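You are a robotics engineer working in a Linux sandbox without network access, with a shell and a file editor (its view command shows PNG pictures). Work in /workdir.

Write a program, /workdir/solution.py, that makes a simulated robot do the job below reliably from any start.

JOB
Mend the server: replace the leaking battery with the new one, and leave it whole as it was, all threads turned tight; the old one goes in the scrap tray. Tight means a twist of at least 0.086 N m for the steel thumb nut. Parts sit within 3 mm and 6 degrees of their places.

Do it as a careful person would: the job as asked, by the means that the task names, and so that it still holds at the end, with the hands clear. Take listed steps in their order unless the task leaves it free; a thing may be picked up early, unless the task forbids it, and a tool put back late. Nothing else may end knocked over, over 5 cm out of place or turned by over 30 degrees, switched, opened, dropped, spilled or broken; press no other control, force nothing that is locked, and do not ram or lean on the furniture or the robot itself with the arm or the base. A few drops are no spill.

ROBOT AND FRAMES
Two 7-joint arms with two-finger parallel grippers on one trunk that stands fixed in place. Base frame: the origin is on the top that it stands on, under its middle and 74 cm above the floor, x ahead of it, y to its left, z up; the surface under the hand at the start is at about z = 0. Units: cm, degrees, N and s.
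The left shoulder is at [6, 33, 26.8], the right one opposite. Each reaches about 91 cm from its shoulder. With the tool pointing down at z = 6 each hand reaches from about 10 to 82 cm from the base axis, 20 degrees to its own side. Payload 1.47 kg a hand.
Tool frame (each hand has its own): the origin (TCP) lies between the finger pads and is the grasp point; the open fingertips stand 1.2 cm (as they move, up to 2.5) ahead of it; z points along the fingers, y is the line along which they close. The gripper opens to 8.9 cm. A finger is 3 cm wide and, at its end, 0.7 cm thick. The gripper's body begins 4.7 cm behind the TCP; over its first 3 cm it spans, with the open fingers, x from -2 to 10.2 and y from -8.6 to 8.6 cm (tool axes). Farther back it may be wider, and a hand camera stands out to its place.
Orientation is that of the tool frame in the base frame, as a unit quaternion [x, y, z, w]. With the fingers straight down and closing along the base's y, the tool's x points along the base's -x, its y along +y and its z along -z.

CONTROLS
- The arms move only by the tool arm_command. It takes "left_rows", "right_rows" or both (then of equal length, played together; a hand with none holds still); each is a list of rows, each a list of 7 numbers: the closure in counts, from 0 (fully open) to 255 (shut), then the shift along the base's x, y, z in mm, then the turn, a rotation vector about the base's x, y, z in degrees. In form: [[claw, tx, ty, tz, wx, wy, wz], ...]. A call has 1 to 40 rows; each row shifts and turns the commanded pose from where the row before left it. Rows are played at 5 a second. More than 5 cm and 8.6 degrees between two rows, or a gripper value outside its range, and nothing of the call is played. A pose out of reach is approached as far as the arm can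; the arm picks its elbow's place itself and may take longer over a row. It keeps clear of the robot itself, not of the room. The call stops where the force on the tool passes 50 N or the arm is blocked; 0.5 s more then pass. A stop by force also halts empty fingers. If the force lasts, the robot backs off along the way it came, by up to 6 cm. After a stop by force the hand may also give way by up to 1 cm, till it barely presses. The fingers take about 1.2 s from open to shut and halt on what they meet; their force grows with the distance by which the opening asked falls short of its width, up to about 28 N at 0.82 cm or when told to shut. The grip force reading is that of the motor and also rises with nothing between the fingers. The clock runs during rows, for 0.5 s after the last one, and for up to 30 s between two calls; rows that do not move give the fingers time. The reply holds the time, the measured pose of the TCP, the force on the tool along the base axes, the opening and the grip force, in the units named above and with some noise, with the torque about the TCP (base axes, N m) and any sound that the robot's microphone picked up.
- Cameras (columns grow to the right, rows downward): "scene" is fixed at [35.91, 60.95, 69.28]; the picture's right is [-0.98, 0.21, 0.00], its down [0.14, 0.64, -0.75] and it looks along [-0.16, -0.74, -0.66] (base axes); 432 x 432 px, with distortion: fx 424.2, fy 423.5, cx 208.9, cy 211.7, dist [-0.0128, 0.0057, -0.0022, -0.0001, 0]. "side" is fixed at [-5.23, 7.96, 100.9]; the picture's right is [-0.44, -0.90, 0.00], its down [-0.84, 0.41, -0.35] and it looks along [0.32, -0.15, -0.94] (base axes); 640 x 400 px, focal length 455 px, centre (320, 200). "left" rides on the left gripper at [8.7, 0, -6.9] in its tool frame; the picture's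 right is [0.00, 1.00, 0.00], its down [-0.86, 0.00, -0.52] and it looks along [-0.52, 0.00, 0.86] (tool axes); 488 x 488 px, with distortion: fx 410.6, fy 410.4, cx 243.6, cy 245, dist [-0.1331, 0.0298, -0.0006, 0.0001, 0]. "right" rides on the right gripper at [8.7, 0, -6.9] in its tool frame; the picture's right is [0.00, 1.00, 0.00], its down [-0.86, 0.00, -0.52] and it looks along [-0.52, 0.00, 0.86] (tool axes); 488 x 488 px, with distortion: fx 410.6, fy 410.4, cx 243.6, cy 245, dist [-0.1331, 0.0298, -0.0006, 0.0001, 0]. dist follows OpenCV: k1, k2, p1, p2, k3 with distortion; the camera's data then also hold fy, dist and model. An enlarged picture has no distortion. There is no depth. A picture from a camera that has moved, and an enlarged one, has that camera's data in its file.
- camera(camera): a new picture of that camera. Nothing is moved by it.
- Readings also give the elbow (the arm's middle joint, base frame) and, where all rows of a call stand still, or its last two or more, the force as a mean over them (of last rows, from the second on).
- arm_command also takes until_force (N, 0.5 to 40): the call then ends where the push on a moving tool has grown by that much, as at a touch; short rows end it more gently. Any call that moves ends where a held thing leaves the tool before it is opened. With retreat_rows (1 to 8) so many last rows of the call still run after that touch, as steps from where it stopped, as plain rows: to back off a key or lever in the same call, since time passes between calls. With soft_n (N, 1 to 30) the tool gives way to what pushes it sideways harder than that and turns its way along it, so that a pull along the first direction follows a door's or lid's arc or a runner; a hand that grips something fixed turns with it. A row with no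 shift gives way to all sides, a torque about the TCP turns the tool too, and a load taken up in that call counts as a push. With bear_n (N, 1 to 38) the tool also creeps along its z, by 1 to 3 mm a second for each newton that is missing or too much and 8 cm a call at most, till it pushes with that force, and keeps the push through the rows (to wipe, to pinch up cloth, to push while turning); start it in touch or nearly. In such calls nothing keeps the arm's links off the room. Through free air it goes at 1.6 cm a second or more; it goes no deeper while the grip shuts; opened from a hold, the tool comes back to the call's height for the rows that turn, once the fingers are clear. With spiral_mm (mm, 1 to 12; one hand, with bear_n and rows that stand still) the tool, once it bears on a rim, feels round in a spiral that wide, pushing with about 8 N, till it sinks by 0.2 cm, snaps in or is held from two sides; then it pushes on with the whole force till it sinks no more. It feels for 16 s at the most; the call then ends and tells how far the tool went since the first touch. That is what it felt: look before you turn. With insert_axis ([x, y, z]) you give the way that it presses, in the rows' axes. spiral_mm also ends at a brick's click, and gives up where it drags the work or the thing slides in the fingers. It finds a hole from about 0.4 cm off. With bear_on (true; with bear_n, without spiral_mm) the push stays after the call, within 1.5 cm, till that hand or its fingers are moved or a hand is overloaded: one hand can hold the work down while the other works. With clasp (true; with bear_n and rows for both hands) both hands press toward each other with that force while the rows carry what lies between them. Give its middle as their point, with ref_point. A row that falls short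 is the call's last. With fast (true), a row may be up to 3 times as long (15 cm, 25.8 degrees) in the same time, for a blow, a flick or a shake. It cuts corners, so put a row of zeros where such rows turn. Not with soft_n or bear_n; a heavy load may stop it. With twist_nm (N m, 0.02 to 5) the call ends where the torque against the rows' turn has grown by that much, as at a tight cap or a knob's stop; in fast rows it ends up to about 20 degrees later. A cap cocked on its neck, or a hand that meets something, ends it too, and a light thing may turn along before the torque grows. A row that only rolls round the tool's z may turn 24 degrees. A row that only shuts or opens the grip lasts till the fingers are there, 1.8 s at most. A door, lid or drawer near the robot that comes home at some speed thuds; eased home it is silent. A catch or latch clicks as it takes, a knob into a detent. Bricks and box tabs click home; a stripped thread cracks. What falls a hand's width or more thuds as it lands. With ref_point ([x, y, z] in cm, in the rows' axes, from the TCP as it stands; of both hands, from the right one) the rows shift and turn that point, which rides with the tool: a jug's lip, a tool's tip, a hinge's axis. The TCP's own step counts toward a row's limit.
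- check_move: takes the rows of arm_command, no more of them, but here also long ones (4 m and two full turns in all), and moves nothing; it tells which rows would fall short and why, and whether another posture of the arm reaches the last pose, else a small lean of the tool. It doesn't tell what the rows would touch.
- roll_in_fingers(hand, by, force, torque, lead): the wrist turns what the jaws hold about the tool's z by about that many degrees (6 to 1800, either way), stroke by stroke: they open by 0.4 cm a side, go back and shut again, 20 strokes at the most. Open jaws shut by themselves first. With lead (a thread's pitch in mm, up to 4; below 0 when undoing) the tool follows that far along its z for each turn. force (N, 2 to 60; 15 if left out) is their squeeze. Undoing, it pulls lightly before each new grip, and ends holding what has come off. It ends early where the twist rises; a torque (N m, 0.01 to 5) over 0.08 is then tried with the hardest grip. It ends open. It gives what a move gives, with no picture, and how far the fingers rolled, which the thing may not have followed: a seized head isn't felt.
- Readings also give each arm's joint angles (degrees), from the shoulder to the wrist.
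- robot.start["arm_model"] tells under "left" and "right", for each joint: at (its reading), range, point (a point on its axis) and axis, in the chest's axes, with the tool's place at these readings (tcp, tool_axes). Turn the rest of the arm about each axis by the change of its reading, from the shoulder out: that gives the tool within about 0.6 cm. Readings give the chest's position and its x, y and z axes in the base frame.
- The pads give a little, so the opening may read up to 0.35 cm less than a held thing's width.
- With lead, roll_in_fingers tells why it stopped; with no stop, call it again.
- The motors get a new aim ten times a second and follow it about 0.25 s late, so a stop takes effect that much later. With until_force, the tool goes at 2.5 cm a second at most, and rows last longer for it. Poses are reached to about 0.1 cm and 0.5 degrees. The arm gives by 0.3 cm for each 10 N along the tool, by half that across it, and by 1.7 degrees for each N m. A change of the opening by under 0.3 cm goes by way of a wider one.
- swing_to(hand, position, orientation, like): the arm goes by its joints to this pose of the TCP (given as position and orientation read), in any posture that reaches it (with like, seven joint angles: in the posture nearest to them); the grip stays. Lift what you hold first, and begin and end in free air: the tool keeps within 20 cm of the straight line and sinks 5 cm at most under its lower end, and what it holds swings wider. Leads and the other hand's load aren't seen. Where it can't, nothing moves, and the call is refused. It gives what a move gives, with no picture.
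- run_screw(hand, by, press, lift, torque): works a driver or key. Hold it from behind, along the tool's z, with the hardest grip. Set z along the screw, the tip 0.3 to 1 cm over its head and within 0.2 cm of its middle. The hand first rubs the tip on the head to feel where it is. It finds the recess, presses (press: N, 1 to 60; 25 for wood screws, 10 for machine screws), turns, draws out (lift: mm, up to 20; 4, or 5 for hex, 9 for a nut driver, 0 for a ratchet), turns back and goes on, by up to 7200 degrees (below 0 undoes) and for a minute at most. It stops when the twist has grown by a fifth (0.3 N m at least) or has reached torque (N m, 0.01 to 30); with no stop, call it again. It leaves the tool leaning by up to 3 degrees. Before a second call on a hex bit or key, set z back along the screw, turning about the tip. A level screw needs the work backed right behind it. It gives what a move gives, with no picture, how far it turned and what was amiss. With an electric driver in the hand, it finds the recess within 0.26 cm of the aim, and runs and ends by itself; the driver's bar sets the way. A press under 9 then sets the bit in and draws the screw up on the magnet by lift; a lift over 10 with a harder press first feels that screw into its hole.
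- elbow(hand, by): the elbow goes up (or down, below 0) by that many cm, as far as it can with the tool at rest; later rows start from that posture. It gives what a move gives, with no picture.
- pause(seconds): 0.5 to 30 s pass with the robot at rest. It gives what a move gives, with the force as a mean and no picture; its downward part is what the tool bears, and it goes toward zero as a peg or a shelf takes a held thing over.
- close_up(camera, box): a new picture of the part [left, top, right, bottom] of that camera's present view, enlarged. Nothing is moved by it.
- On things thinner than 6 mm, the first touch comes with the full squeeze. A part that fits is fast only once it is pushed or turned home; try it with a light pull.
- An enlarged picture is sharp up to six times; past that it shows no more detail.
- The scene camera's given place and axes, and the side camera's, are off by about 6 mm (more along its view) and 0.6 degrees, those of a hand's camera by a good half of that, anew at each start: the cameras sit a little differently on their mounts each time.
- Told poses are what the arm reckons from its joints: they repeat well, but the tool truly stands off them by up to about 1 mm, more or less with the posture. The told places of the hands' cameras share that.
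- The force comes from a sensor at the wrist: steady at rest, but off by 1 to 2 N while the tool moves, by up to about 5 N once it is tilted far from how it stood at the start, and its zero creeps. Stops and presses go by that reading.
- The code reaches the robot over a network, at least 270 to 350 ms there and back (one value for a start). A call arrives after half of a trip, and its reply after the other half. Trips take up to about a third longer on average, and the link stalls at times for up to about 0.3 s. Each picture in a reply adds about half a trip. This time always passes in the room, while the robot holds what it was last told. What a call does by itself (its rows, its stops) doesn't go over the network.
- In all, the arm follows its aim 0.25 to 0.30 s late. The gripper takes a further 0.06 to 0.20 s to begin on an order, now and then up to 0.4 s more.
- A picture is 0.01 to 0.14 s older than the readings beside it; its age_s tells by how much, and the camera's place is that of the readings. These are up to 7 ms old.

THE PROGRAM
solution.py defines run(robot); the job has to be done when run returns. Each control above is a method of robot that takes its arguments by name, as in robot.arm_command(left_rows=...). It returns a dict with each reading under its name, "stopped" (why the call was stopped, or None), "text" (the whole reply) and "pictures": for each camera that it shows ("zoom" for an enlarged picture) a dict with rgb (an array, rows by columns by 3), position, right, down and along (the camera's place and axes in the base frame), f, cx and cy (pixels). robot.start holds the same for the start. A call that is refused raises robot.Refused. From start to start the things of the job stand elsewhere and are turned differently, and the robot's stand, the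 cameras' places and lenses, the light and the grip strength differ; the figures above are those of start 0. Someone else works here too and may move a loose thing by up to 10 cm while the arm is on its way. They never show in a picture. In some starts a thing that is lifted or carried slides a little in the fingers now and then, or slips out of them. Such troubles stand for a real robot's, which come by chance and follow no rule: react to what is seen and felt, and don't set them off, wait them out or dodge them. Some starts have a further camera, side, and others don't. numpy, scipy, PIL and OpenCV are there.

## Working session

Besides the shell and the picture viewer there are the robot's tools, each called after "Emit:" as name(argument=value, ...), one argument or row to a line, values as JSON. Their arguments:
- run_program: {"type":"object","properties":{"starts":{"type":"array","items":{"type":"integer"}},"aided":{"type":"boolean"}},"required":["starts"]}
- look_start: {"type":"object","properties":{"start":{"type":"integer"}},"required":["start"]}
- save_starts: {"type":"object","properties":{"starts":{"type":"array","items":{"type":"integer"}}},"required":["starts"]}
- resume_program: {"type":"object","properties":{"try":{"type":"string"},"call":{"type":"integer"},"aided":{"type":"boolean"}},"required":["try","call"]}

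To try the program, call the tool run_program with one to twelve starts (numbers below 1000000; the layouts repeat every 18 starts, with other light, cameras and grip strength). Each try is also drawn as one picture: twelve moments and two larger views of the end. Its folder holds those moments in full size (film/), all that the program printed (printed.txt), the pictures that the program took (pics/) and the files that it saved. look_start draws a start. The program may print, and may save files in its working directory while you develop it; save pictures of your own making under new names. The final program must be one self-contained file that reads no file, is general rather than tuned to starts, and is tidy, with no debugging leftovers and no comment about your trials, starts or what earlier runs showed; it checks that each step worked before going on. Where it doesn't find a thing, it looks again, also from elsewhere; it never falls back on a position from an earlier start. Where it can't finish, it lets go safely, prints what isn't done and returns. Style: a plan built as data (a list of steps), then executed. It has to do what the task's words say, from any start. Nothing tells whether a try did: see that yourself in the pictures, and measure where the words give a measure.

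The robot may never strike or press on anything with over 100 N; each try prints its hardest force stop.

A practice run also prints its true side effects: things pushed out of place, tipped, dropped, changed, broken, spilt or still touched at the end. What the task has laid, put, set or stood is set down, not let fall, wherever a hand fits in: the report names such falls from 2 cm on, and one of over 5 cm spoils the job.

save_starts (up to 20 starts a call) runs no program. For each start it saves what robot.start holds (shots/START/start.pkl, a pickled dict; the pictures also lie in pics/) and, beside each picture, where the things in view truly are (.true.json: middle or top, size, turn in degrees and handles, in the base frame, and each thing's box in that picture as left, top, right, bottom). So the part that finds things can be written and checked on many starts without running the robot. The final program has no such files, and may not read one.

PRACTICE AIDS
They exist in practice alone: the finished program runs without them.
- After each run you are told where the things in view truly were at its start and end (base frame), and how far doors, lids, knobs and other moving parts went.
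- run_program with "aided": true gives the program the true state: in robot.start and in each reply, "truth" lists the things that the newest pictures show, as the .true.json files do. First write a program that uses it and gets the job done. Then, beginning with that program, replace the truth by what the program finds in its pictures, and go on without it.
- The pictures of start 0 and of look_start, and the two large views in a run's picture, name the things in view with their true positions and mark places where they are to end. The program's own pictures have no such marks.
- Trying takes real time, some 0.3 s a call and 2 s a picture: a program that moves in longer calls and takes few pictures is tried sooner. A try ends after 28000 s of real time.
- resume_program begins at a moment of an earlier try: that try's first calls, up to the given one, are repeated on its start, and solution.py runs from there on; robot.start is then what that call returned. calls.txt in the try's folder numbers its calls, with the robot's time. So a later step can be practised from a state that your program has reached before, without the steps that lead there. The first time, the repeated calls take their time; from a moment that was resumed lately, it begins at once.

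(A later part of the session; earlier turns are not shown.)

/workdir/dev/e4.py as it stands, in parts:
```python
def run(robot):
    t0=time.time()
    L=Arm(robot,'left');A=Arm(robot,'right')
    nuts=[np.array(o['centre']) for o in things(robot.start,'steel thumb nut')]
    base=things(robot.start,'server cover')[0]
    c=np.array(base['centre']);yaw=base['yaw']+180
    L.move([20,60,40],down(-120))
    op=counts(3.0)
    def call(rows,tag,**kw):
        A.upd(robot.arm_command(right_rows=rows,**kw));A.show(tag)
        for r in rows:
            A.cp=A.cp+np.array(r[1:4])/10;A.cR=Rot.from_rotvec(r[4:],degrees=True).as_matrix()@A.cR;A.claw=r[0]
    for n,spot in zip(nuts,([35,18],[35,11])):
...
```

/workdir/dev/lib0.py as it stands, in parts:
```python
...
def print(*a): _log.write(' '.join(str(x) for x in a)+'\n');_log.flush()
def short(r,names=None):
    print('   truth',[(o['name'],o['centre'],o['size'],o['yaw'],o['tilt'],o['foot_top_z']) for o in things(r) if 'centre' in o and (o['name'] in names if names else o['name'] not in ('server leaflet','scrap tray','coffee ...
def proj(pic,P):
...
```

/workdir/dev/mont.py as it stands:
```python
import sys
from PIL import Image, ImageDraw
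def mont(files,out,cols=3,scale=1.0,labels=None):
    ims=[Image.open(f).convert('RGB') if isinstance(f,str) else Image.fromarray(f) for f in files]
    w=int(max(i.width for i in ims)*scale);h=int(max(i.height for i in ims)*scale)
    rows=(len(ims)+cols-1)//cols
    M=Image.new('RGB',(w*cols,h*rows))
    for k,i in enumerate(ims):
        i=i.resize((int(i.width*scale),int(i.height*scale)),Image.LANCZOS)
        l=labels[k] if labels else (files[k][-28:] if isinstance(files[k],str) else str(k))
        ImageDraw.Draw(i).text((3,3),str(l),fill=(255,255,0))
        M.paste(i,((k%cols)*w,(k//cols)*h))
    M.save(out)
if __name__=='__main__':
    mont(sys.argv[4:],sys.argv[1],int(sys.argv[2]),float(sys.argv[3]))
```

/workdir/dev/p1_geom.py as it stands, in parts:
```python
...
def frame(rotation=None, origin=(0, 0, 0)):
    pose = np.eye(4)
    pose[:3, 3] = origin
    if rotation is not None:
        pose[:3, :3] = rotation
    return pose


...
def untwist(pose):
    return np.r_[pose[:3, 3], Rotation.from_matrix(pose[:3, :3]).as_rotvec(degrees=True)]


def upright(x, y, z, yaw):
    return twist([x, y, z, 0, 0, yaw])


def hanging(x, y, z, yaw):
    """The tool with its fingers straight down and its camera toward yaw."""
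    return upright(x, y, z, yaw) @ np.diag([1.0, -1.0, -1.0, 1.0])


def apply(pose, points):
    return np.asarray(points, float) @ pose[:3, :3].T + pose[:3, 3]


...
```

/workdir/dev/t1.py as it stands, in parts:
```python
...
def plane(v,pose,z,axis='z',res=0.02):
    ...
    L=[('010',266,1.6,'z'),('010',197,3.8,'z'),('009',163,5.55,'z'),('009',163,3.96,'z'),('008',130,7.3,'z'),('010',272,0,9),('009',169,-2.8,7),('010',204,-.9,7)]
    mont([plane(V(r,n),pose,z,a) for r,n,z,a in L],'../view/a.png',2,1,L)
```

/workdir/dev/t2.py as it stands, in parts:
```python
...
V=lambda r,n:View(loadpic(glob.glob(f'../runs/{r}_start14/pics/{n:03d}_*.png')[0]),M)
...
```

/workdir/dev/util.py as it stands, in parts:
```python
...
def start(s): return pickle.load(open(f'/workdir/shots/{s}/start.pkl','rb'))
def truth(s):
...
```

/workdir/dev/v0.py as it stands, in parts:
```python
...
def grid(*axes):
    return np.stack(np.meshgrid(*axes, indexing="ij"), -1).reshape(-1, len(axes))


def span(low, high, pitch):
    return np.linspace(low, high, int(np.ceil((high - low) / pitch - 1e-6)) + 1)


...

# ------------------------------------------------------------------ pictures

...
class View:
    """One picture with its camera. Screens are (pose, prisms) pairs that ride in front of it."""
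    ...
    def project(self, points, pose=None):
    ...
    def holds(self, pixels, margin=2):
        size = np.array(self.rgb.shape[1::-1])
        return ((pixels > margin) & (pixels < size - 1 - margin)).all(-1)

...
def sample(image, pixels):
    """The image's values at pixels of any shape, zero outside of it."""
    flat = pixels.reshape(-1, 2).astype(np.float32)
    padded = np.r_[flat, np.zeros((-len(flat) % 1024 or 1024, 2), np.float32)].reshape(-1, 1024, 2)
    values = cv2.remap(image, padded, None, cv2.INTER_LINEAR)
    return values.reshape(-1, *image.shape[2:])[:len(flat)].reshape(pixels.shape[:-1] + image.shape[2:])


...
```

```bash
cd /workdir/runs; python - <<'EOF'
import re
for d in ('014_start14','014_start2'):
    print(d)
    for l in open(d+'/log.txt'):
        if l.startswith(('back','pre','turn1','turn2','turn3','turn4','turn5','turn6','shut','mv')): continue
        if 'truth' in l: l='   '+str(re.findall(r"nut', (\[.*?\]), \[.*?\], (.*?), (.*?),",l))+'\n'
        l=re.sub(r" q \[.*?\]","",l)
        if d=='014_start2' and l.startswith(('break','fine')): continue
        print(l[:230].rstrip())
EOF
```

```text
014_start14
swing t 3.8 p [51.34, 33.05, 95.95] yaw -178.12 tilt 94.94 F [-2.3, 1.0, -1.1] T [0.07, -0.1, -0.11] w 8.88 0.0
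   [('[24.5, 21.2, 8.5]', '-86.0', '0'), ('[25.2, 10.2, 8.5]', '-86.0', '0')]
grip 255 t 15.3 p [24.52, 21.18, 10.67] yaw -72.75 tilt 0.23 F [-1.0, -0.5, 0.2] T [0.01, 0.02, 0.03] w 2.12 27.5
break t 16.3 p [24.52, 21.18, 10.67] yaw -69.89 tilt 0.11 F [-0.7, -0.3, 0.0] T [0.04, 0.01, -0.06] w 2.12 27.9
break t 17.4 p [24.52, 21.18, 10.67] yaw -66.74 tilt 0.11 F [-0.7, -0.5, 0.4] T [0.02, 0.02, -0.04] w 2.12 28.2
break t 18.5 p [24.52, 21.18, 10.68] yaw -64.01 tilt 0.11 F [-0.2, -0.2, -0.2] T [0.02, 0.0, -0.02] w 2.12 27.9
break t 19.5 p [24.52, 21.18, 10.68] yaw -60.83 tilt 0.16 F [0.3, -0.4, 0.4] T [0.02, 0.04, -0.03] w 2.12 28.6
break t 20.5 p [24.52, 21.18, 10.68] yaw -57.80 tilt 0.11 F [0.0, -0.1, -0.1] T [0.04, 0.01, -0.02] w 2.12 27.7
break t 21.7 p [24.53, 21.18, 10.68] yaw -54.62 tilt 0.11 F [0.2, -0.5, 0.0] T [0.07, 0.05, -0.03] w 2.12 28.2
break t 22.8 p [24.53, 21.18, 10.68] yaw -51.95 tilt 0.11 F [-0.1, -0.5, 0.6] T [0.02, 0.07, -0.01] w 2.12 27.9
break t 23.8 p [24.53, 21.18, 10.68] yaw -48.93 tilt 0.11 F [0.6, 0.9, -0.1] T [0.04, 0.0, -0.01] w 2.12 28.0
turn t 26.8 p [24.48, 21.18, 10.76] yaw -144.36 tilt 0.23 F [-2.3, -1.9, 2.6] T [0.03, 0.0, -0.02] w 2.08 27.8
turn7 t 85.3 p [24.57, 21.2, 11.1] yaw -144.62 tilt 0.11 F [-0.5, -0.3, 0.1] T [0.03, -0.07, 0.01] w 2.08 28.5
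rel t 87.8 p [24.59, 21.15, 11.73] yaw -144.72 tilt 0.23 F [0.0, -0.3, -0.5] T [0.04, 0.0, 0.0] w 2.08 27.8
rel t 89.1 p [24.59, 21.19, 13.24] yaw -144.72 tilt 0.23 F [0.0, 0.3, -0.5] T [-0.04, -0.01, 0.0] w 2.08 28.3
   [('[24.5, 21.2, 10.0]', '53.0', '0'), ('[25.2, 10.2, 8.5]', '-86.0', '0')]
down t 94.5 p [24.55, 21.19, 11.11] yaw -144.72 tilt 0.23 F [-0.2, 0.1, 0.2] T [-0.01, -0.05, 0.02] w 2.08 27.3 stopped in row 14 (right hand): the force on the tool changed by as much as was asked; the commanded
pause t 95.8 p [24.54, 21.19, 11.11] yaw -144.72 tilt 0.23 F [-0.2, 0.1, 0.3] T [-0.01, -0.05, 0.02] w 2.08 27.8
   [('[24.5, 21.2, 9.0]', '53.0', '0'), ('[25.2, 10.2, 8.5]', '-87.0', '0')]
tight0 t 99.7 p [24.51, 21.2, 11.03] yaw -72.75 tilt 0.11 F [0.2, 1.1, -2.1] T [0.03, 0.0, 0.0] w 2.08 27.6
   [('[24.5, 21.2, 8.9]', '125.0', '0'), ('[25.2, 10.2, 8.5]', '-87.0', '0')]
tight1 t 110.5 p [24.58, 21.23, 11.03] yaw -72.91 tilt 0.16 F [-1.8, 1.0, 0.4] T [-0.06, 0.04, 0.02] w 2.08 28.4
tight2 t 120.4 p [24.56, 21.17, 10.96] yaw -72.75 tilt 0.11 F [-0.2, 0.3, 0.4] T [-0.04, 0.04, -0.01] w 2.08 27.8
   [('[24.6, 21.2, 8.8]', '-91.0', '0'), ('[25.2, 10.2, 8.5]', '-87.0', '0')]
tight3 t 130.4 p [24.59, 21.16, 10.89] yaw -72.75 tilt 0.11 F [0.0, 0.1, 0.2] T [-0.04, 0.05, 0.02] w 2.08 28.0
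tight4 t 140.1 p [24.61, 21.19, 10.9] yaw -72.85 tilt 0.16 F [-0.4, 0.1, 0.2] T [0.05, 0.0, -0.01] w 2.08 28.2
   [('[24.6, 21.2, 8.7]', '54.0', '0'), ('[25.2, 10.2, 8.5]', '-87.0', '0')]
tight5 t 150.0 p [24.6, 21.23, 10.82] yaw -72.75 tilt 0.00 F [0.0, 1.1, 0.2] T [-0.01, -0.13, 0.02] w 2.08 28.1
tight6 t 159.8 p [24.59, 21.12, 10.72] yaw -73.01 tilt 0.23 F [1.0, -1.7, 1.0] T [-0.09, -0.03, 0.02] w 2.08 27.6
   [('[24.6, 21.2, 8.5]', '-163.0', '0'), ('[25.2, 10.2, 8.5]', '-87.0', '0')]
tight7 t 168.3 p [24.59, 21.19, 10.68] yaw 68.65 tilt 0.16 F [-0.2, 0.4, 0.3] T [-0.03, 0.05, -0.02] w 2.08 28.2 stopped in row 8 (right hand): the torque grew by the amount asked; the commanded pose is now the me
stopped in row 8 (right hand): the torque grew by the amount asked; the commanded pose is now the measured one
pause t 169.6 p [24.59, 21.18, 10.68] yaw 68.91 tilt 0.16 F [0.2, 0.4, 0.1] T [-0.04, 0.06, -0.01] w 2.08 27.7
   [('[24.6, 21.2, 8.5]', '51.0', '0'), ('[25.2, 10.2, 8.5]', '-87.0', '0')]
grip 168 t 171.3 p [24.59, 21.18, 10.67] yaw 68.91 tilt 0.16 F [0.4, 0.2, 0.0] T [-0.03, 0.06, 0.01] w 3.0 0.0
pause t 173.6 p [24.6, 21.19, 10.68] yaw 71.29 tilt 0.11 F [0.3, 0.6, 0.0] T [-0.11, 0.05, 0.01] w 3.0 0.0
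grip 255 t 175.3 p [24.59, 21.19, 10.68] yaw 71.29 tilt 0.16 F [-0.5, -0.2, 0.5] T [-0.08, -0.01, -0.01] w 2.12 27.5
pause t 176.6 p [24.59, 21.19, 10.68] yaw 71.29 tilt 0.11 F [-0.3, 0.8, -0.1] T [-0.12, -0.03, -0.03] w 2.12 27.9
fine t 177.7 p [24.59, 21.19, 10.67] yaw 68.49 tilt 0.16 F [-0.3, 0.4, 0.5] T [-0.06, 0.04, 0.05] w 2.12 28.3
fine t 178.8 p [24.59, 21.19, 10.67] yaw 65.50 tilt 0.11 F [0.7, 0.4, 0.1] T [-0.07, 0.08, 0.03] w 2.12 27.6
fine t 179.8 p [24.59, 21.19, 10.67] yaw 62.67 tilt 0.11 F [0.6, 0.0, 0.0] T [-0.04, 0.03, 0.08] w 2.12 28.3
fine t 180.8 p [24.6, 21.19, 10.67] yaw 59.75 tilt 0.16 F [-0.1, 0.3, 0.2] T [-0.06, 0.0, 0.06] w 2.12 27.5
fine t 181.9 p [24.6, 21.19, 10.67] yaw 56.62 tilt 0.11 F [0.0, 0.2, 0.2] T [-0.03, 0.02, 0.11] w 2.08 27.4
fine t 182.9 p [24.6, 21.2, 10.67] yaw 53.49 tilt 0.11 F [0.2, -0.1, 0.0] T [-0.03, -0.07, 0.11] w 2.08 27.6
fine t 183.9 p [24.6, 21.2, 10.67] yaw 50.67 tilt 0.11 F [0.7, 0.0, 0.1] T [-0.06, 0.04, 0.12] w 2.08 27.8
fine t 185.0 p [24.59, 21.21, 10.68] yaw 47.65 tilt 0.23 F [0.1, 0.2, 0.0] T [-0.04, -0.02, 0.12] w 2.08 27.8
fine t 186.0 p [24.59, 21.21, 10.68] yaw 44.92 tilt 0.23 F [0.1, 0.0, 0.0] T [-0.04, -0.02, 0.15] w 2.08 27.8
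fine t 187.1 p [24.6, 21.21, 10.68] yaw 41.84 tilt 0.23 F [0.5, -0.1, -0.4] T [-0.04, 0.0, 0.2] w 2.12 27.7
grip 168 t 188.6 p [24.6, 21.21, 10.68] yaw 41.69 tilt 0.23 F [0.2, 0.2, 0.2] T [-0.05, 0.03, 0.0] w 3.0 0.1
   [('[24.6, 21.2, 8.5]', '25.0', '0'), ('[25.2, 10.2, 8.5]', '-87.0', '0')]
   [('[24.6, 21.2, 8.5]', '25.0', '0'), ('[25.2, 10.2, 8.5]', '-87.0', '0')]
grip 255 t 200.8 p [25.17, 10.25, 10.64] yaw -77.66 tilt 0.11 F [0.7, 0.5, 0.0] T [-0.06, 0.05, 0.03] w 2.15 28.0
break t 201.8 p [25.17, 10.25, 10.64] yaw -74.73 tilt 0.11 F [0.4, 0.1, 0.3] T [-0.02, 0.04, -0.01] w 2.15 27.6
break t 202.9 p [25.17, 10.24, 10.64] yaw -71.77 tilt 0.11 F [0.1, 0.7, 0.1] T [-0.11, 0.03, -0.01] w 2.12 27.6
break t 203.9 p [25.17, 10.24, 10.64] yaw -68.56 tilt 0.11 F [0.4, 0.4, -0.2] T [-0.05, 0.12, -0.02] w 2.12 27.9
break t 205.0 p [25.17, 10.24, 10.64] yaw -65.92 tilt 0.11 F [0.5, 0.3, 0.2] T [-0.06, 0.11, -0.01] w 2.12 28.0
break t 206.0 p [25.17, 10.24, 10.64] yaw -62.93 tilt 0.26 F [0.6, 0.6, -0.1] T [-0.07, -0.03, 0.01] w 2.12 27.8
break t 207.1 p [25.17, 10.24, 10.65] yaw -60.00 tilt 0.26 F [0.6, 0.1, 0.3] T [-0.08, 0.03, -0.01] w 2.12 27.8
break t 208.1 p [25.17, 10.24, 10.65] yaw -56.82 tilt 0.26 F [0.4, 0.9, 0.0] T [-0.05, -0.01, -0.01] w 2.12 27.9
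break t 209.2 p [25.17, 10.23, 10.65] yaw -53.90 tilt 0.11 F [-0.2, 0.2, 0.5] T [-0.06, 0.0, -0.01] w 2.12 27.3
turn t 212.2 p [25.21, 10.22, 10.69] yaw -149.84 tilt 0.11 F [1.1, 0.7, 0.3] T [-0.11, 0.05, 0.01] w 2.12 28.7
turn7 t 271.6 p [25.16, 10.2, 11.04] yaw -149.40 tilt 0.11 F [0.3, 0.1, 0.1] T [-0.03, 0.04, 0.0] w 2.08 28.1
rel t 274.0 p [25.23, 10.2, 11.71] yaw -149.62 tilt 0.16 F [0.3, 0.3, -0.3] T [-0.06, 0.04, 0.0] w 2.08 27.6
rel t 275.3 p [25.24, 10.21, 13.18] yaw -149.62 tilt 0.16 F [0.6, -0.3, 0.0] T [0.03, 0.08, 0.01] w 2.08 28.1
   [('[24.6, 21.1, 8.5]', '25.0', '0'), ('[25.3, 10.2, 10.0]', '48.0', '0')]
down t 280.8 p [25.24, 10.21, 11.03] yaw -149.62 tilt 0.11 F [-0.5, 0.4, 0.8] T [-0.1, 0.09, 0.01] w 2.08 28.4 stopped in row 14 (right hand): the force on the tool changed by as much as was asked; the commanded
pause t 282.1 p [25.24, 10.22, 11.03] yaw -149.62 tilt 0.16 F [-1.7, -1.2, 1.2] T [-0.09, 0.1, 0.0] w 2.08 28.0
   [('[24.6, 21.1, 8.5]', '25.0', '0'), ('[25.2, 10.2, 9.0]', '48.0', '0')]
tight0 t 286.8 p [25.25, 10.23, 10.98] yaw -77.91 tilt 0.16 F [-2.5, 0.6, 0.5] T [-0.14, 0.06, 0.02] w 2.08 28.5
   [('[24.6, 21.1, 8.5]', '25.0', '0'), ('[25.2, 10.2, 8.9]', '120.0', '0')]
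tight1 t 296.6 p [25.23, 10.28, 10.92] yaw -77.98 tilt 0.11 F [-2.6, 0.8, 0.9] T [0.06, 0.11, 0.01] w 2.08 28.3
tight2 t 306.0 p [25.26, 10.29, 10.79] yaw -77.82 tilt 0.11 F [-1.1, 2.5, 0.3] T [-0.06, 0.08, 0.01] w 2.08 27.8
   [('[24.6, 21.1, 8.5]', '25.0', '0'), ('[25.3, 10.2, 8.8]', '-96.0', '0')]
tight3 t 315.3 p [25.3, 10.25, 10.8] yaw -77.91 tilt 0.11 F [-0.9, 2.7, 0.1] T [-0.07, 0.06, 0.01] w 2.08 27.7
tight4 t 324.1 p [25.27, 10.24, 10.73] yaw -77.91 tilt 0.16 F [-1.1, 0.2, 0.3] T [-0.04, 0.01, 0.02] w 2.08 27.9
   [('[24.6, 21.1, 8.5]', '25.0', '0'), ('[25.3, 10.2, 8.7]', '48.0', '0')]
tight5 t 333.9 p [25.29, 10.24, 10.68] yaw -77.82 tilt 0.16 F [-0.6, 2.2, 0.3] T [0.03, 0.13, 0.02] w 2.08 27.7
tight6 t 343.0 p [25.3, 10.24, 10.61] yaw -77.82 tilt 0.23 F [0.0, 0.5, 0.2] T [-0.14, 0.03, 0.01] w 2.08 27.9
   [('[24.6, 21.1, 8.5]', '25.0', '0'), ('[25.3, 10.2, 8.5]', '-168.0', '0')]
tight7 t 351.8 p [25.3, 10.19, 10.61] yaw 66.43 tilt 0.11 F [0.2, 0.6, 1.1] T [-0.08, 0.06, -0.03] w 2.08 27.3 stopped in row 9 (right hand): the torque grew by the amount asked; the commanded pose is now the me
stopped in row 9 (right hand): the torque grew by the amount asked; the commanded pose is now the measured one
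pause t 353.1 p [25.29, 10.19, 10.61] yaw 66.43 tilt 0.11 F [0.5, 0.5, 0.5] T [-0.06, 0.06, 0.02] w 2.08 27.9
   [('[24.6, 21.1, 8.5]', '25.0', '0'), ('[25.3, 10.2, 8.5]', '49.0', '0')]
grip 168 t 355.0 p [25.29, 10.19, 10.61] yaw 66.43 tilt 0.11 F [0.6, 0.2, 0.5] T [-0.04, 0.09, 0.01] w 3.0 0.0
pause t 357.3 p [25.3, 10.19, 10.61] yaw 65.92 tilt 0.11 F [0.6, 0.5, 0.5] T [-0.08, 0.09, 0.01] w 3.0 0.1
roll {'by': 120, 'torque': 0.12, 'lead': 0.8} t 370.4 p [25.31, 10.19, 10.6] yaw 46.52 tilt 0.16 F [0.8, 0.6, 0.1] T [-0.1, 0.12, 0.01] w 3.2 0.0 the twist at the wrist rose to the torque asked for ['fingers rolled: 10.0', 'stroke
   [('[24.6, 21.1, 8.5]', '25.0', '0'), ('[25.3, 10.2, 8.5]', '29.0', '0')]
014_start2
swing t 3.9 p [51.41, 33.05, 95.81] yaw -178.99 tilt 94.78 F [1.3, 0.9, -1.0] T [0.02, -0.18, -0.14] w 8.88 0.0
   [('[21.8, 14.4, 8.5]', '-142.0', '0'), ('[13.1, 7.6, 8.5]', '-142.0', '0')]
grip 255 t 16.9 p [21.84, 14.44, 10.65] yaw -72.50 tilt 0.11 F [0.5, 0.1, 0.3] T [0.02, 0.0, 0.01] w 2.19 27.7
turn t 28.4 p [21.88, 14.43, 10.68] yaw -144.62 tilt 0.23 F [1.3, -0.1, 0.2] T [0.02, 0.05, -0.02] w 2.19 27.8
turn7 t 86.9 p [21.8, 14.42, 11.07] yaw -144.36 tilt 0.23 F [0.2, -0.4, -0.3] T [0.05, 0.01, 0.0] w 2.19 28.2
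rel t 89.3 p [21.81, 14.45, 11.68] yaw -144.62 tilt 0.23 F [-0.1, -0.4, -0.4] T [0.07, -0.02, 0.0] w 2.19 27.7
rel t 90.6 p [21.81, 14.4, 13.22] yaw -144.62 tilt 0.23 F [0.2, -0.4, -0.4] T [0.07, 0.0, -0.01] w 2.19 28.4
   [('[21.7, 14.5, 10.0]', '2.0', '0'), ('[13.1, 7.7, 8.5]', '-142.0', '0')]
down t 96.3 p [21.86, 14.39, 10.98] yaw -144.62 tilt 0.23 F [0.4, 0.5, -0.9] T [0.08, -0.01, -0.01] w 2.19 27.6 stopped in row 15 (right hand): the force on the tool changed by as much as was asked; the commanded
pause t 97.8 p [21.86, 14.39, 10.98] yaw -144.62 tilt 0.23 F [0.4, 0.3, -0.8] T [0.1, -0.04, -0.01] w 2.19 28.3
   [('[21.8, 14.5, 9.0]', '2.0', '0'), ('[13.1, 7.7, 8.5]', '-142.0', '0')]
tight0 t 102.2 p [21.86, 14.42, 10.95] yaw -52.72 tilt 0.11 F [-0.6, -0.4, 0.1] T [0.06, -0.01, 0.01] w 2.19 28.4 stopped in row 13 (right hand): the torque grew by the amount asked; the commanded pose is now the m
stopped in row 13 (right hand): the torque grew by the amount asked; the commanded pose is now the measured one
pause t 103.5 p [21.86, 14.42, 10.95] yaw -52.82 tilt 0.11 F [-0.4, -0.5, 0.1] T [0.08, -0.03, 0.02] w 2.19 28.2
   [('[21.8, 14.5, 8.9]', '94.0', '0'), ('[13.1, 7.7, 8.5]', '-142.0', '0')]
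grip 168 t 105.4 p [21.86, 14.42, 10.95] yaw -52.82 tilt 0.11 F [-0.3, -0.5, 0.0] T [0.09, -0.06, 0.0] w 3.0 0.1
pause t 110.8 p [21.85, 14.43, 10.94] yaw 71.29 tilt 0.16 F [-0.2, -0.5, -0.1] T [0.08, -0.04, 0.0] w 3.0 0.1
grip 255 t 112.3 p [21.86, 14.43, 10.94] yaw 71.29 tilt 0.16 F [0.2, -0.5, -0.1] T [0.07, -0.04, 0.03] w 2.13 28.1
pause t 113.7 p [21.86, 14.43, 10.94] yaw 71.29 tilt 0.11 F [0.1, -0.3, -0.1] T [0.04, -0.11, 0.03] w 2.13 27.7
grip 168 t 146.8 p [21.88, 14.4, 10.93] yaw -18.75 tilt 0.26 F [-0.1, -0.2, -0.1] T [0.03, -0.03, 0.01] w 3.0 0.2
   [('[21.8, 14.5, 8.9]', '1.0', '0'), ('[13.1, 7.7, 8.5]', '-142.0', '0')]
   [('[21.8, 14.5, 8.9]', '1.0', '0'), ('[13.1, 7.7, 8.5]', '-142.0', '0')]
grip 255 t 159.2 p [13.15, 7.73, 10.63] yaw -64.01 tilt 0.16 F [2.3, 0.8, 0.2] T [0.07, -0.06, -0.01] w 2.19 28.4
turn t 170.6 p [13.19, 7.72, 10.69] yaw -135.95 tilt 0.23 F [1.5, -2.7, 2.9] T [0.03, -0.01, 0.01] w 2.16 27.9
turn7 t 229.4 p [13.14, 7.76, 11.01] yaw -135.95 tilt 0.11 F [-0.3, -0.6, -0.3] T [0.09, -0.05, 0.0] w 2.19 27.8
rel t 231.9 p [13.12, 7.79, 11.66] yaw -136.21 tilt 0.11 F [-0.1, -0.6, -0.5] T [0.09, -0.02, 0.01] w 2.19 27.8
rel t 233.1 p [13.1, 7.7, 13.17] yaw -136.21 tilt 0.11 F [-0.1, -0.4, -0.6] T [0.07, -0.03, 0.0] w 2.19 27.9
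   [('[21.7, 14.4, 8.9]', '0.0', '0'), ('[13.1, 7.7, 10.0]', '2.0', '0')]
down t 238.6 p [13.19, 7.69, 11.01] yaw -136.21 tilt 0.11 F [-0.3, -1.1, 0.1] T [0.1, 0.03, 0.0] w 2.16 28.0 stopped in row 14 (right hand): the force on the tool changed by as much as was asked; the commanded
pause t 239.9 p [13.19, 7.69, 11.01] yaw -136.21 tilt 0.00 F [-0.2, -1.1, 0.1] T [0.12, 0.01, 0.01] w 2.16 27.4
   [('[21.7, 14.4, 8.9]', '1.0', '0'), ('[13.0, 7.6, 9.0]', '-1.0', '0')]
tight0 t 244.7 p [13.03, 7.75, 10.96] yaw -64.01 tilt 0.26 F [-4.0, -1.4, 0.9] T [0.04, -0.01, 0.0] w 2.16 27.9
   [('[21.7, 14.4, 8.9]', '0.0', '0'), ('[13.0, 7.7, 8.9]', '69.0', '0')]
tight1 t 255.0 p [13.08, 7.72, 10.95] yaw -64.01 tilt 0.26 F [-3.8, -0.7, 0.5] T [0.07, 0.03, 0.0] w 2.13 28.3
tight2 t 264.0 p [13.1, 7.75, 10.81] yaw -64.11 tilt 0.26 F [-2.9, -1.3, -0.2] T [0.11, -0.05, 0.01] w 2.13 27.4
   [('[21.7, 14.4, 8.9]', '1.0', '0'), ('[13.1, 7.6, 8.8]', '-152.0', '0')]
tight3 t 274.6 p [13.07, 7.76, 10.75] yaw -64.17 tilt 0.11 F [-2.6, 0.6, -0.2] T [0.08, 0.13, -0.01] w 2.08 28.2
tight4 t 283.7 p [13.08, 7.73, 10.74] yaw -64.01 tilt 0.23 F [-2.5, -2.0, 0.7] T [0.11, -0.04, 0.02] w 2.08 28.0
   [('[21.8, 14.4, 8.9]', '1.0', '0'), ('[13.1, 7.6, 8.7]', '-9.0', '0')]
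tight5 t 293.1 p [13.1, 7.74, 10.63] yaw -64.17 tilt 0.26 F [-2.7, -3.1, 1.4] T [0.16, -0.06, 0.01] w 2.08 27.0
tight6 t 303.1 p [13.13, 7.82, 10.58] yaw -64.11 tilt 0.16 F [-3.3, 0.2, -0.4] T [0.12, -0.01, 0.01] w 2.08 28.0
   [('[21.8, 14.4, 8.9]', '1.0', '0'), ('[13.1, 7.6, 8.5]', '134.0', '0')]
tight7 t 311.7 p [13.12, 7.66, 10.57] yaw 90.73 tilt 0.23 F [0.1, -1.7, -0.1] T [0.1, -0.05, -0.04] w 2.08 27.7 stopped in row 8 (right hand): the torque grew by the amount asked; the commanded pose is now the me
stopped in row 8 (right hand): the torque grew by the amount asked; the commanded pose is now the measured one
pause t 313.1 p [13.12, 7.66, 10.57] yaw 90.81 tilt 0.23 F [0.2, -0.8, -0.3] T [0.07, -0.04, -0.02] w 2.08 28.0
   [('[21.8, 14.4, 8.9]', '0.0', '0'), ('[13.0, 7.8, 8.5]', '1.0', '0')]
grip 168 t 315.0 p [13.12, 7.66, 10.56] yaw 90.81 tilt 0.23 F [-0.2, -0.6, -0.3] T [0.09, -0.08, 0.0] w 3.0 0.1
pause t 317.6 p [13.12, 7.66, 10.56] yaw 80.18 tilt 0.34 F [-0.3, -0.7, -0.1] T [0.12, -0.06, 0.0] w 3.0 0.1
roll {'by': 120, 'torque': 0.12, 'lead': 0.8} t 330.4 p [13.09, 7.69, 10.55] yaw 58.31 tilt 0.26 F [-0.3, -0.6, -0.2] T [0.09, -0.06, 0.0] w 3.32 0.2 the twist at the wrist rose to the torque asked for ['fingers rolled: 11.0', 'st
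   [('[21.8, 14.4, 8.9]', '0.0', '0'), ('[13.0, 7.8, 8.5]', '-26.0', '0')]
```

```bash
cd /workdir/dev; cat > t3.py <<'EOF'
from util import *
from v0 import *
ims=[]
for s in range(18):
    st=start(s)
    ims.append(cv2.resize(st['pictures']['scene']['rgb'],(260,260),interpolation=cv2.INTER_AREA))
mont(ims,'../view/a.png',6,1)
np.set_printoptions(precision=2,suppress=True,linewidth=200)
for s in range(18):
    st=start(s);T=truth(s);line=f'{s:2d}'
    for c in ('scene','left','right'):
        v=View(st['pictures'][c])
        L=np.log(cv2.GaussianBlur(v.rgb.astype(np.float32),(0,0),1.2)+10)
        F=np.dstack([L[...,0]-L[...,1],L[...,2]-L[...,1],L.mean(2)])
        for name,P in (('mat',grid(span(23,38,.5),span(-25,20,.5),[0])),('wood',grid(span(0,17,.5),span(-45,45,.5),[0]))):
            u=v.project(P);u=u[v.holds(u)]
            line+=f' {c[0]}{name[0]} '+(str(np.median(sample(F,u),0)) if len(u)>200 else '-'*18)
    print(line)
EOF
python t3.py
```

```text
 0 sm [-0.07 -0.2   4.64] sw [ 0.18 -0.38  5.04] lm [-0.06 -0.21  4.66] lw ------------------ rm [-0.02 -0.21  4.85] rw ------------------
 1 sm [-0.07 -0.2   4.57] sw [ 0.17 -0.31  5.01] lm ------------------ lw ------------------ rm [-0.16 -0.16  4.56] rw ------------------
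 2 sm [-0.09 -0.15  4.69] sw [ 0.15 -0.32  5.04] lm [-0.11 -0.13  4.86] lw ------------------ rm [-0.13 -0.13  4.71] rw ------------------
 3 sm [-0.1  -0.12  4.67] sw [ 0.15 -0.3   5.04] lm [ 0.01 -0.07  5.22] lw ------------------ rm [-0.09 -0.16  4.47] rw ------------------
 4 sm [-0.11 -0.15  4.69] sw [ 0.1  -0.28  4.96] lm [-0.09 -0.18  4.53] lw ------------------ rm ------------------ rw ------------------
 5 sm [-0.07 -0.17  4.51] sw [ 0.12 -0.18  5.06] lm ------------------ lw ------------------ rm [-0.08 -0.2   4.5 ] rw ------------------
 6 sm [-0.06 -0.21  4.86] sw [ 0.12 -0.19  5.16] lm [-0.06 -0.22  4.65] lw ------------------ rm [-0.03 -0.24  4.46] rw ------------------
 7 sm [ 0.03 -0.06  5.03] sw [ 0.16 -0.28  5.04] lm ------------------ lw ------------------ rm [-0.1  -0.18  4.49] rw ------------------
 8 sm [-0.06 -0.08  4.59] sw [ 0.09 -0.18  4.84] lm ------------------ lw ------------------ rm ------------------ rw ------------------
 9 sm [-0.07 -0.2   4.53] sw [ 0.16 -0.28  4.83] lm [ 0.   -0.13  4.93] lw ------------------ rm [-0.07 -0.21  4.57] rw ------------------
10 sm [-0.13 -0.11  4.6 ] sw [ 0.13 -0.3   4.98] lm [-0.17 -0.09  4.76] lw ------------------ rm ------------------ rw ------------------
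11 sm [ 0.04 -0.07  5.05] sw [ 0.16 -0.32  4.99] lm [-0.01 -0.17  4.89] lw ------------------ rm ------------------ rw ------------------
12 sm [-0.07 -0.2   4.77] sw [ 0.13 -0.27  5.04] lm [-0.1  -0.19  4.75] lw ------------------ rm ------------------ rw ------------------
13 sm [-0.06 -0.15  4.62] sw [ 0.17 -0.31  5.02] lm [ 0.05 -0.13  4.59] lw ------------------ rm ------------------ rw ------------------
14 sm [-0.09 -0.19  4.72] sw [ 0.16 -0.36  5.07] lm [-0.13 -0.13  4.83] lw ------------------ rm [-0.1  -0.18  4.52] rw ------------------
15 sm [-0.01 -0.09  4.73] sw [ 0.12 -0.25  4.83] lm [-0.25 -0.04  4.59] lw ------------------ rm ------------------ rw ------------------
16 sm [-0.05 -0.18  4.54] sw [ 0.13 -0.15  4.95] lm [-0.06 -0.19  4.65] lw ------------------ rm [-0.05 -0.19  4.82] rw ------------------
17 sm [-0.07 -0.22  4.48] sw [ 0.17 -0.37  5.04] lm ------------------ lw ------------------ rm [-0.1  -0.2   4.58] rw ------------------
```

View /workdir/view/a.png

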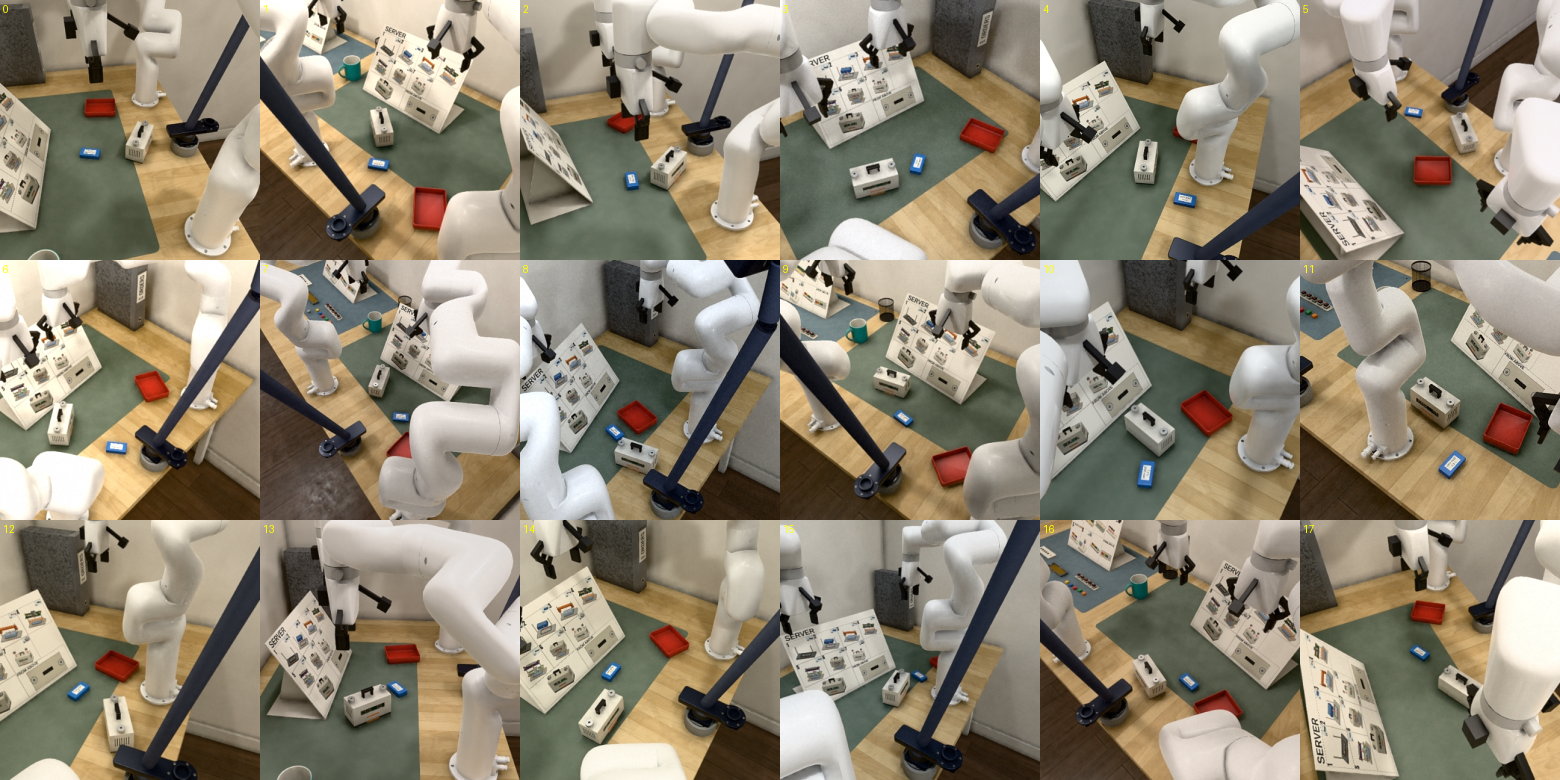

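```bash
cd /workdir/dev; ls ../runs/007_start14/pics/*.png ../runs/008_start14/pics/*right.png ../runs/009_start14/pics/*right.png ../runs/010_start14/pics/*right.png | sed 's/.*runs.//;s/_start14.pics//' | tr '\n' ' '; cat ../runs/010_start14/pics/265_right.json; cat > t4.py <<'EOF'
from t2 import *
from t1 import plane
ims=[plane(V('008',104),pose,-3.2,7.2,0.025)]
bp=upright(34.3,-1.2,0,92)
ims.append(plane(V('008',107),bp,1.9,'z',0.025))
ims.append(plane(V('010',230),pose,2.95,'z',0.025))
ims.append(plane(V('010',227),pose,2.95,'z',0.025))
mont(ims,'../view/a.png',2,1)
EOF
python t4.py
```

```text
007/000_left.png 007/000_right.png 007/000_scene.png 007/000_side.png 007/035_right.png 007/036_zoom.png 007/044_right.png 007/078_right.png 007/079_zoom.png 007/086_right.png 007/089_right.png 008/090_right.png 008/093_right.png 008/096_right.png 008/099_right.png 008/103_right.png 008/106_right.png 008/115_right.png 008/118_right.png 008/126_right.png 008/129_right.png 008/133_right.png 008/136_right.png 008/139_right.png 009/141_right.png 009/144_right.png 009/147_right.png 009/151_right.png 009/158_right.png 009/162_right.png 009/165_right.png 009/168_right.png 009/172_right.png 010/174_right.png 010/177_right.png 010/180_right.png 010/184_right.png 010/193_right.png 010/196_right.png 010/199_right.png 010/203_right.png 010/206_right.png 010/212_right.png 010/215_right.png 010/219_right.png 010/226_right.png 010/229_right.png 010/233_right.png 010/236_right.png 010/239_right.png 010/245_right.png 010/249_right.png 010/252_right.png 010/258_right.png 010/262_right.png 010/265_right.png 010/268_right.png 010/271_right.png 010/275_right.png 010/280_right.png 010/283_right.png 010/286_right.png 010/289_right.png 010/292_right.png {"position": [30.56, 15.94, 20.04], "right":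 [0.0583, -0.9983, 0.0023], "down": [-0.8538, -0.0487, 0.5183], "along": [-0.5173, -0.0322, -0.8553], "f": 410.6, "cx": 243.6, "cy": 245.0, "fy": 410.4, "dist": [-0.1331, 0.0298, -0.0006, 0.0001, 0], "model": "radial", "age_s": 0.038}[ 24.94  15.55  -0.     0.    -0.   -86.95] 0.5740093914475544 [ 0.48  0.26 -0.3   0.1  -0.28  0.26]
```

View /workdir/view/a.png

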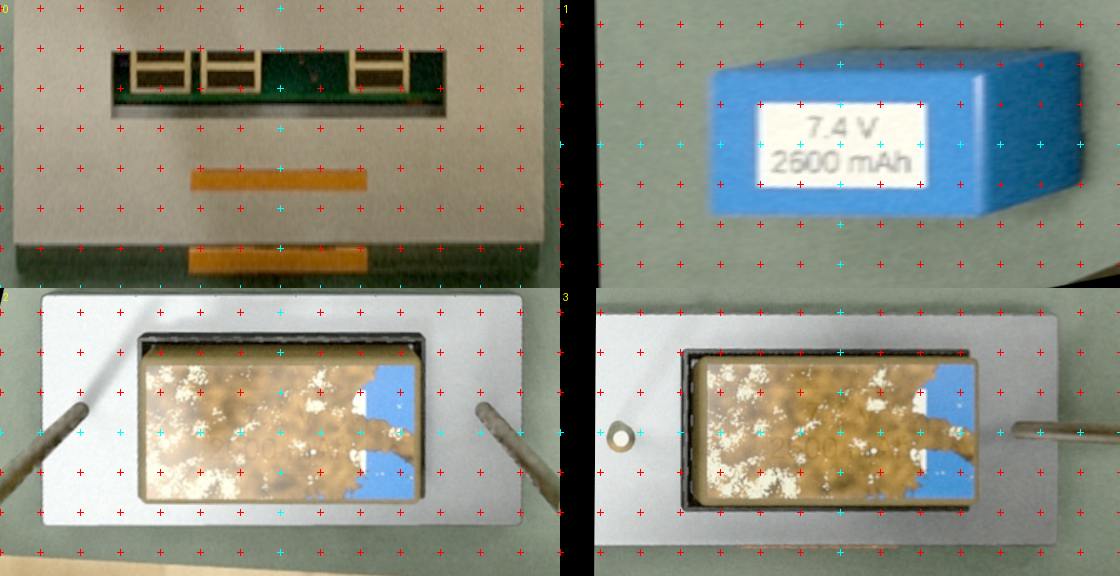

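```bash
cd /workdir/dev; cat > t5.py <<'EOF'
from t2 import *
st=start(14)
tool0=frame(Rotation.from_quat(st['right_orientation']).as_matrix(),st['right_position'])
CAM=inv(tool0)@View(st['pictures']['right']).told
def tip(w): return 1.2+np.sqrt(5.5**2-((w-1.79)/2)**2)-4.204
def fingers(w):
    t=tip(w);out=[]
    for s in (-1,1):
        out.append(np.r_[grid((-1.6,1.6),(w/2,w/2+.8),[t]),grid((-1.6,1.6),(w/2,w/2+1.2),[t-3.5])]*(1,s,1))
        out.append(np.r_[grid((-1.6,1.6),(w/2,w/2+1.2),[t-3.5]),grid((-1.8,1.8),(w/2,w/2+3),[t-6])]*(1,s,1))
    return out
L=[('007',35,2.1),('007',44,3.2),('008',118,1.2),('009',151,2.2),('010',184,3),('010',219,1.8),('010',252,3.67),('010',265,8.88)]
if __name__=='__main__':
  ims=[]
  for r,n,w in L:
    v=V(r,n);tool=v.told@inv(CAM);o=v.rgb.copy();print(untwist(tool@hanging(0,0,0,0)))
    for f in fingers(w): cv2.polylines(o,[cv2.convexHull(v.project(apply(tool,f)).astype(np.int32))],True,(255,0,0))
    ims.append(o)
  mont(ims,'../view/a.png',4,.8)
EOF
python t5.py
```

```text
[24.63 21.15 16.77  0.08 -0.14 71.48]
[35.11 17.92  7.93  0.05 -0.12 71.19]
[25.06 15.75 20.93  0.27  0.14 93.04]
[25.   15.56 14.34 -0.18 -0.31 93.1 ]
[25.83 15.53 14.7   0.03 -0.24  3.16]
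[24.96 15.69 16.05  0.1  -0.09 93.13]
[25.03 15.59 15.09 -0.08 -0.04 93.25]
[21.93 15.37 12.95 -0.13  0.03  3.33]
```

View /workdir/view/a.png

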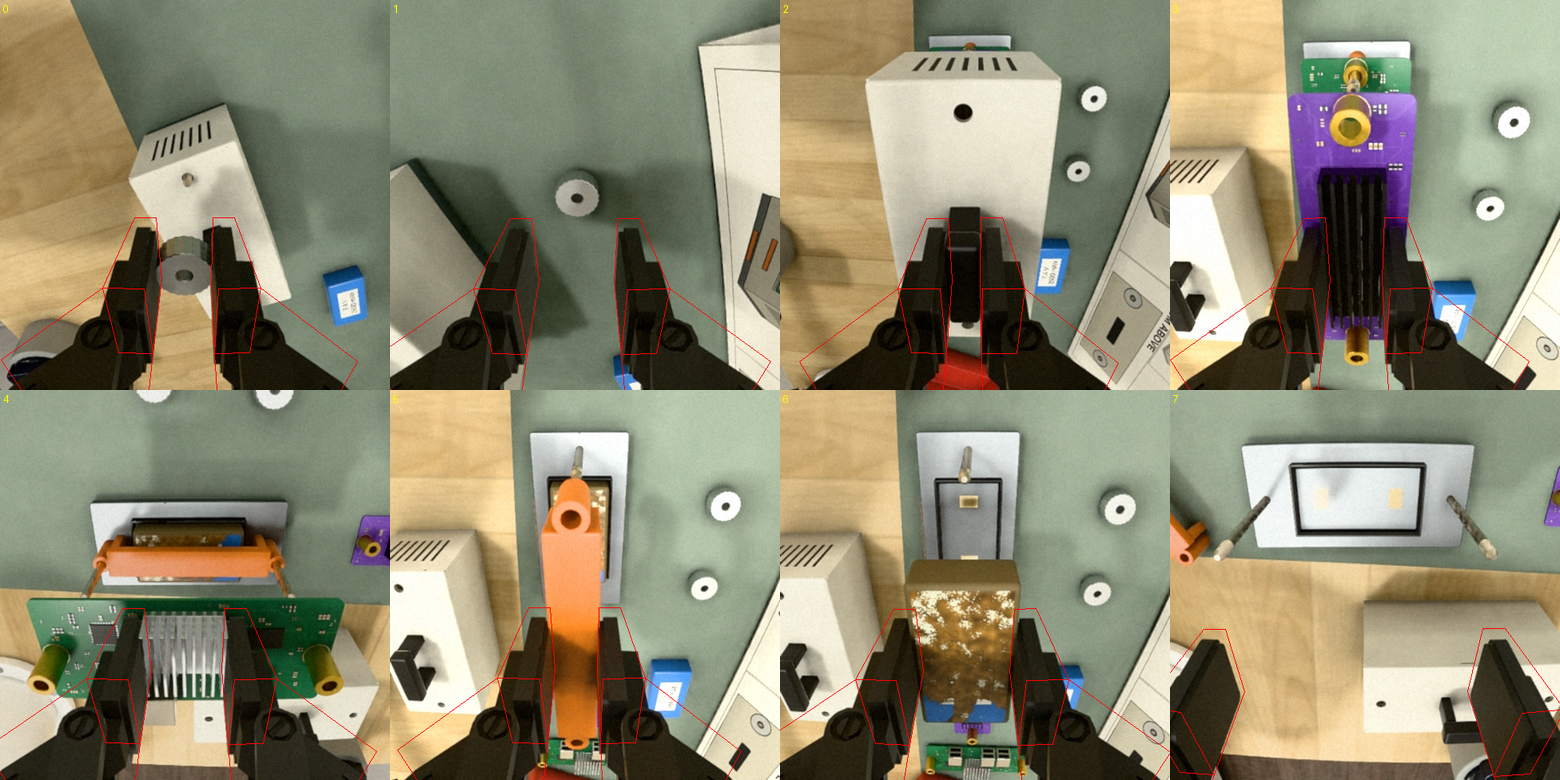

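```bash
cd /workdir/dev; cat > t6.py <<'EOF'
from t2 import *
def feat(v):
    L=np.log(cv2.GaussianBlur(v.rgb.astype(np.float32),(0,0),1.2)+10)
    return np.dstack([L[...,1]-(L[...,0]+L[...,2])/2,(L[...,0]-L[...,2])/2,L.mean(2)])
def stat(name,vs,P):
    out=[]
    for v,p in vs:
        u=v.project(apply(p,P));u=u[v.holds(u)]
        if len(u)>len(P)*.8: out.append(np.median(sample(feat(v),u),0))
    out=np.array(out);print(name,len(out));print('  g',out[:,0]);print('  w',out[:,1]);print('  L',out[:,2])
G=lambda x0,x1,y0,y1,z:grid(span(x0,x1,.2),span(y0,y1,.2),[z])
W=lambda r,ns:[(V(r,n),pose) for n in ns]
stat('purple',W('008',[126,129,133,136,139]),G(3.9,6,-1.9,1.9,6.36))
stat('sink',W('008',[126,129,133,136,139]),G(-3,3,-1,1,7.3))
stat('green',W('009',[158,162,165,168,172]),G(4,6,-2.7,2.7,4.36))
stat('green2',W('009',[158,162,165,168,172]),G(-6,-4,-2.7,2.7,4.36))
stat('orange',W('010',[193,196,199,203,206]),G(-5,5,-.7,.7,3.8))
stat('old',W('010',[226,229,233,236,239]),G(-3,2,-1.7,1.7,2.9))
stat('base',W('010',[262,265,268,271,275]),G(-6,6,2.5,3,1))
stat('white',W('008',[93,96,99,103,106]),G(-6,6,-3,3,7.8))
stat('handle',W('008',[93,96,99,103,106]),G(-1.7,1.7,-.4,.4,10.5))
stat('mat',W('008',[93,96,99,103,106,126,129])+W('010',[193,196,199,262,265]),G(-6,6,6,9,0))
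stat('wood',W('008',[93,96,99,103,106]),G(-6,6,-10,-7,0))
def S(name,z): 
    out=[]
    for s in range(18):
        T=truth(s)
        if name in T:
            for c in ('side','left','right'): out.append((View(start(s)['pictures'][c]),upright(*T[name]['centre'][:2],0,T[name]['yaw'])))
    return out
stat('red',S('scrap tray',0),G(-4,4,-3,3,.3))
stat('blue',S('new battery',0),np.r_[G(2.4,3.2,-1.5,1.5,1.9),G(-3.2,-2.4,-1.5,1.5,1.9)])
stat('white',S('server cover',0),G(-6,6,-3,3,7.8))
EOF
python t6.py
```

```text
purple 5
  g [-0.58 -0.54 -0.64 -0.58 -0.44]
  w [-0.15 -0.15 -0.15 -0.15 -0.1 ]
  L [4.52 4.61 4.42 4.56 4.42]
sink 5
  g [0.05 0.03 0.04 0.04 0.06]
  w [0.11 0.05 0.06 0.09 0.16]
  L [3.38 3.58 3.35 3.31 3.34]
green 5
  g [0.68 0.57 0.79 0.7  0.59]
  w [-0.19 -0.16 -0.19 -0.16 -0.1 ]
  L [4.34 4.62 4.32 4.32 4.48]
green2 5
  g [0.19 0.13 0.43 0.66 0.74]
  w [-0.02  0.   -0.03 -0.13 -0.19]
  L [5.08 5.32 4.75 4.52 4.17]
orange 5
  g [-0.05 -0.05 -0.01 -0.05  0.  ]
  w [0.35 0.24 0.3  0.33 0.44]
  L [5.19 5.32 5.27 5.15 5.1 ]
old 5
  g [0.1  0.05 0.09 0.11 0.14]
  w [0.31 0.23 0.29 0.32 0.34]
  L [4.98 5.22 5.03 5.03 4.87]
base 5
  g [0.02 0.02 0.02 0.03 0.02]
  w [-0.01 -0.01 -0.    0.03  0.01]
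  L [5.28 5.44 5.23 4.75 5.01]
white 5
  g [0.04 0.03 0.04 0.04 0.04]
  w [0.06 0.05 0.06 0.06 0.07]
  L [5.49 5.49 5.43 5.51 5.36]
handle 5
  g [0.05 0.03 0.04 0.05 0.09]
  w [0.11 0.05 0.08 0.1  0.17]
  L [3.7  4.32 4.05 3.98 3.66]
mat 8
  g [0.13 0.15 0.04 0.14 0.12 0.11 0.12 0.11]
  w [0.03 0.04 0.06 0.03 0.03 0.03 0.03 0.03]
  L [4.91 4.55 5.5  4.75 4.94 5.16 5.   5.16]
wood 5
  g [0.1  0.1  0.04 0.09 0.12]
  w [0.24 0.25 0.06 0.23 0.28]
  L [5.08 4.97 5.29 5.08 4.9 ]
red 20
  g [-0.34 -0.32 -0.15 -0.43  0.03 -0.3  -0.4  -0.32 -0.33 -0.51  0.02  0.   -0.32 -0.36 -0.26 -0.32  0.02 -0.49 -0.34 -0.33]
  w [0.88 0.51 0.78 0.86 0.15 0.94 0.78 1.03 0.88 0.64 0.07 0.05 0.99 0.54 0.98 0.8  0.08 0.85 0.88 1.01]
  L [4.04 4.69 4.17 4.12 4.67 3.63 4.24 3.86 3.86 4.11 5.29 5.05 3.54 4.57 3.66 3.73 5.07 3.92 3.96 3.9 ]
blue 24
  g [ 0.07  0.04  0.03  0.08  0.19  0.05  0.08  0.03 -0.01  0.12  0.06  0.05  0.09  0.11 -0.02  0.01  0.06  0.04  0.02  0.16 -0.    0.01  0.04  0.04]
  w [-0.04 -0.37  0.09 -0.48 -0.67 -0.41 -0.15 -0.33 -0.29 -0.56 -0.44 -0.38 -0.48 -0.57 -0.21 -0.36 -0.23 -0.37 -0.08 -0.58 -0.19 -0.35 -0.21 -0.37]
  L [4.6  4.85 5.25 4.78 4.75 4.84 4.79 4.68 4.89 4.62 4.59 4.53 4.7  4.76 4.94 5.07 4.72 4.58 5.25 4.33 4.58 4.99 4.62 4.75]
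white 22
  g [0.03 0.03 0.02 0.02 0.02 0.04 0.01 0.03 0.03 0.03 0.01 0.03 0.   0.03 0.02 0.03 0.   0.01 0.03 0.01 0.02 0.03]
  w [ 0.07  0.06  0.05  0.06  0.04  0.04  0.1   0.08  0.09  0.02  0.03  0.07  0.05 -0.01  0.08  0.07  0.04  0.06  0.04 -0.    0.06  0.07]
  L [5.27 5.14 5.44 5.23 5.31 5.15 5.31 5.24 5.38 5.04 5.12 5.44 5.3  5.46 5.33 5.13 5.2  5.23 5.33 5.29 5.24 5.12]
```

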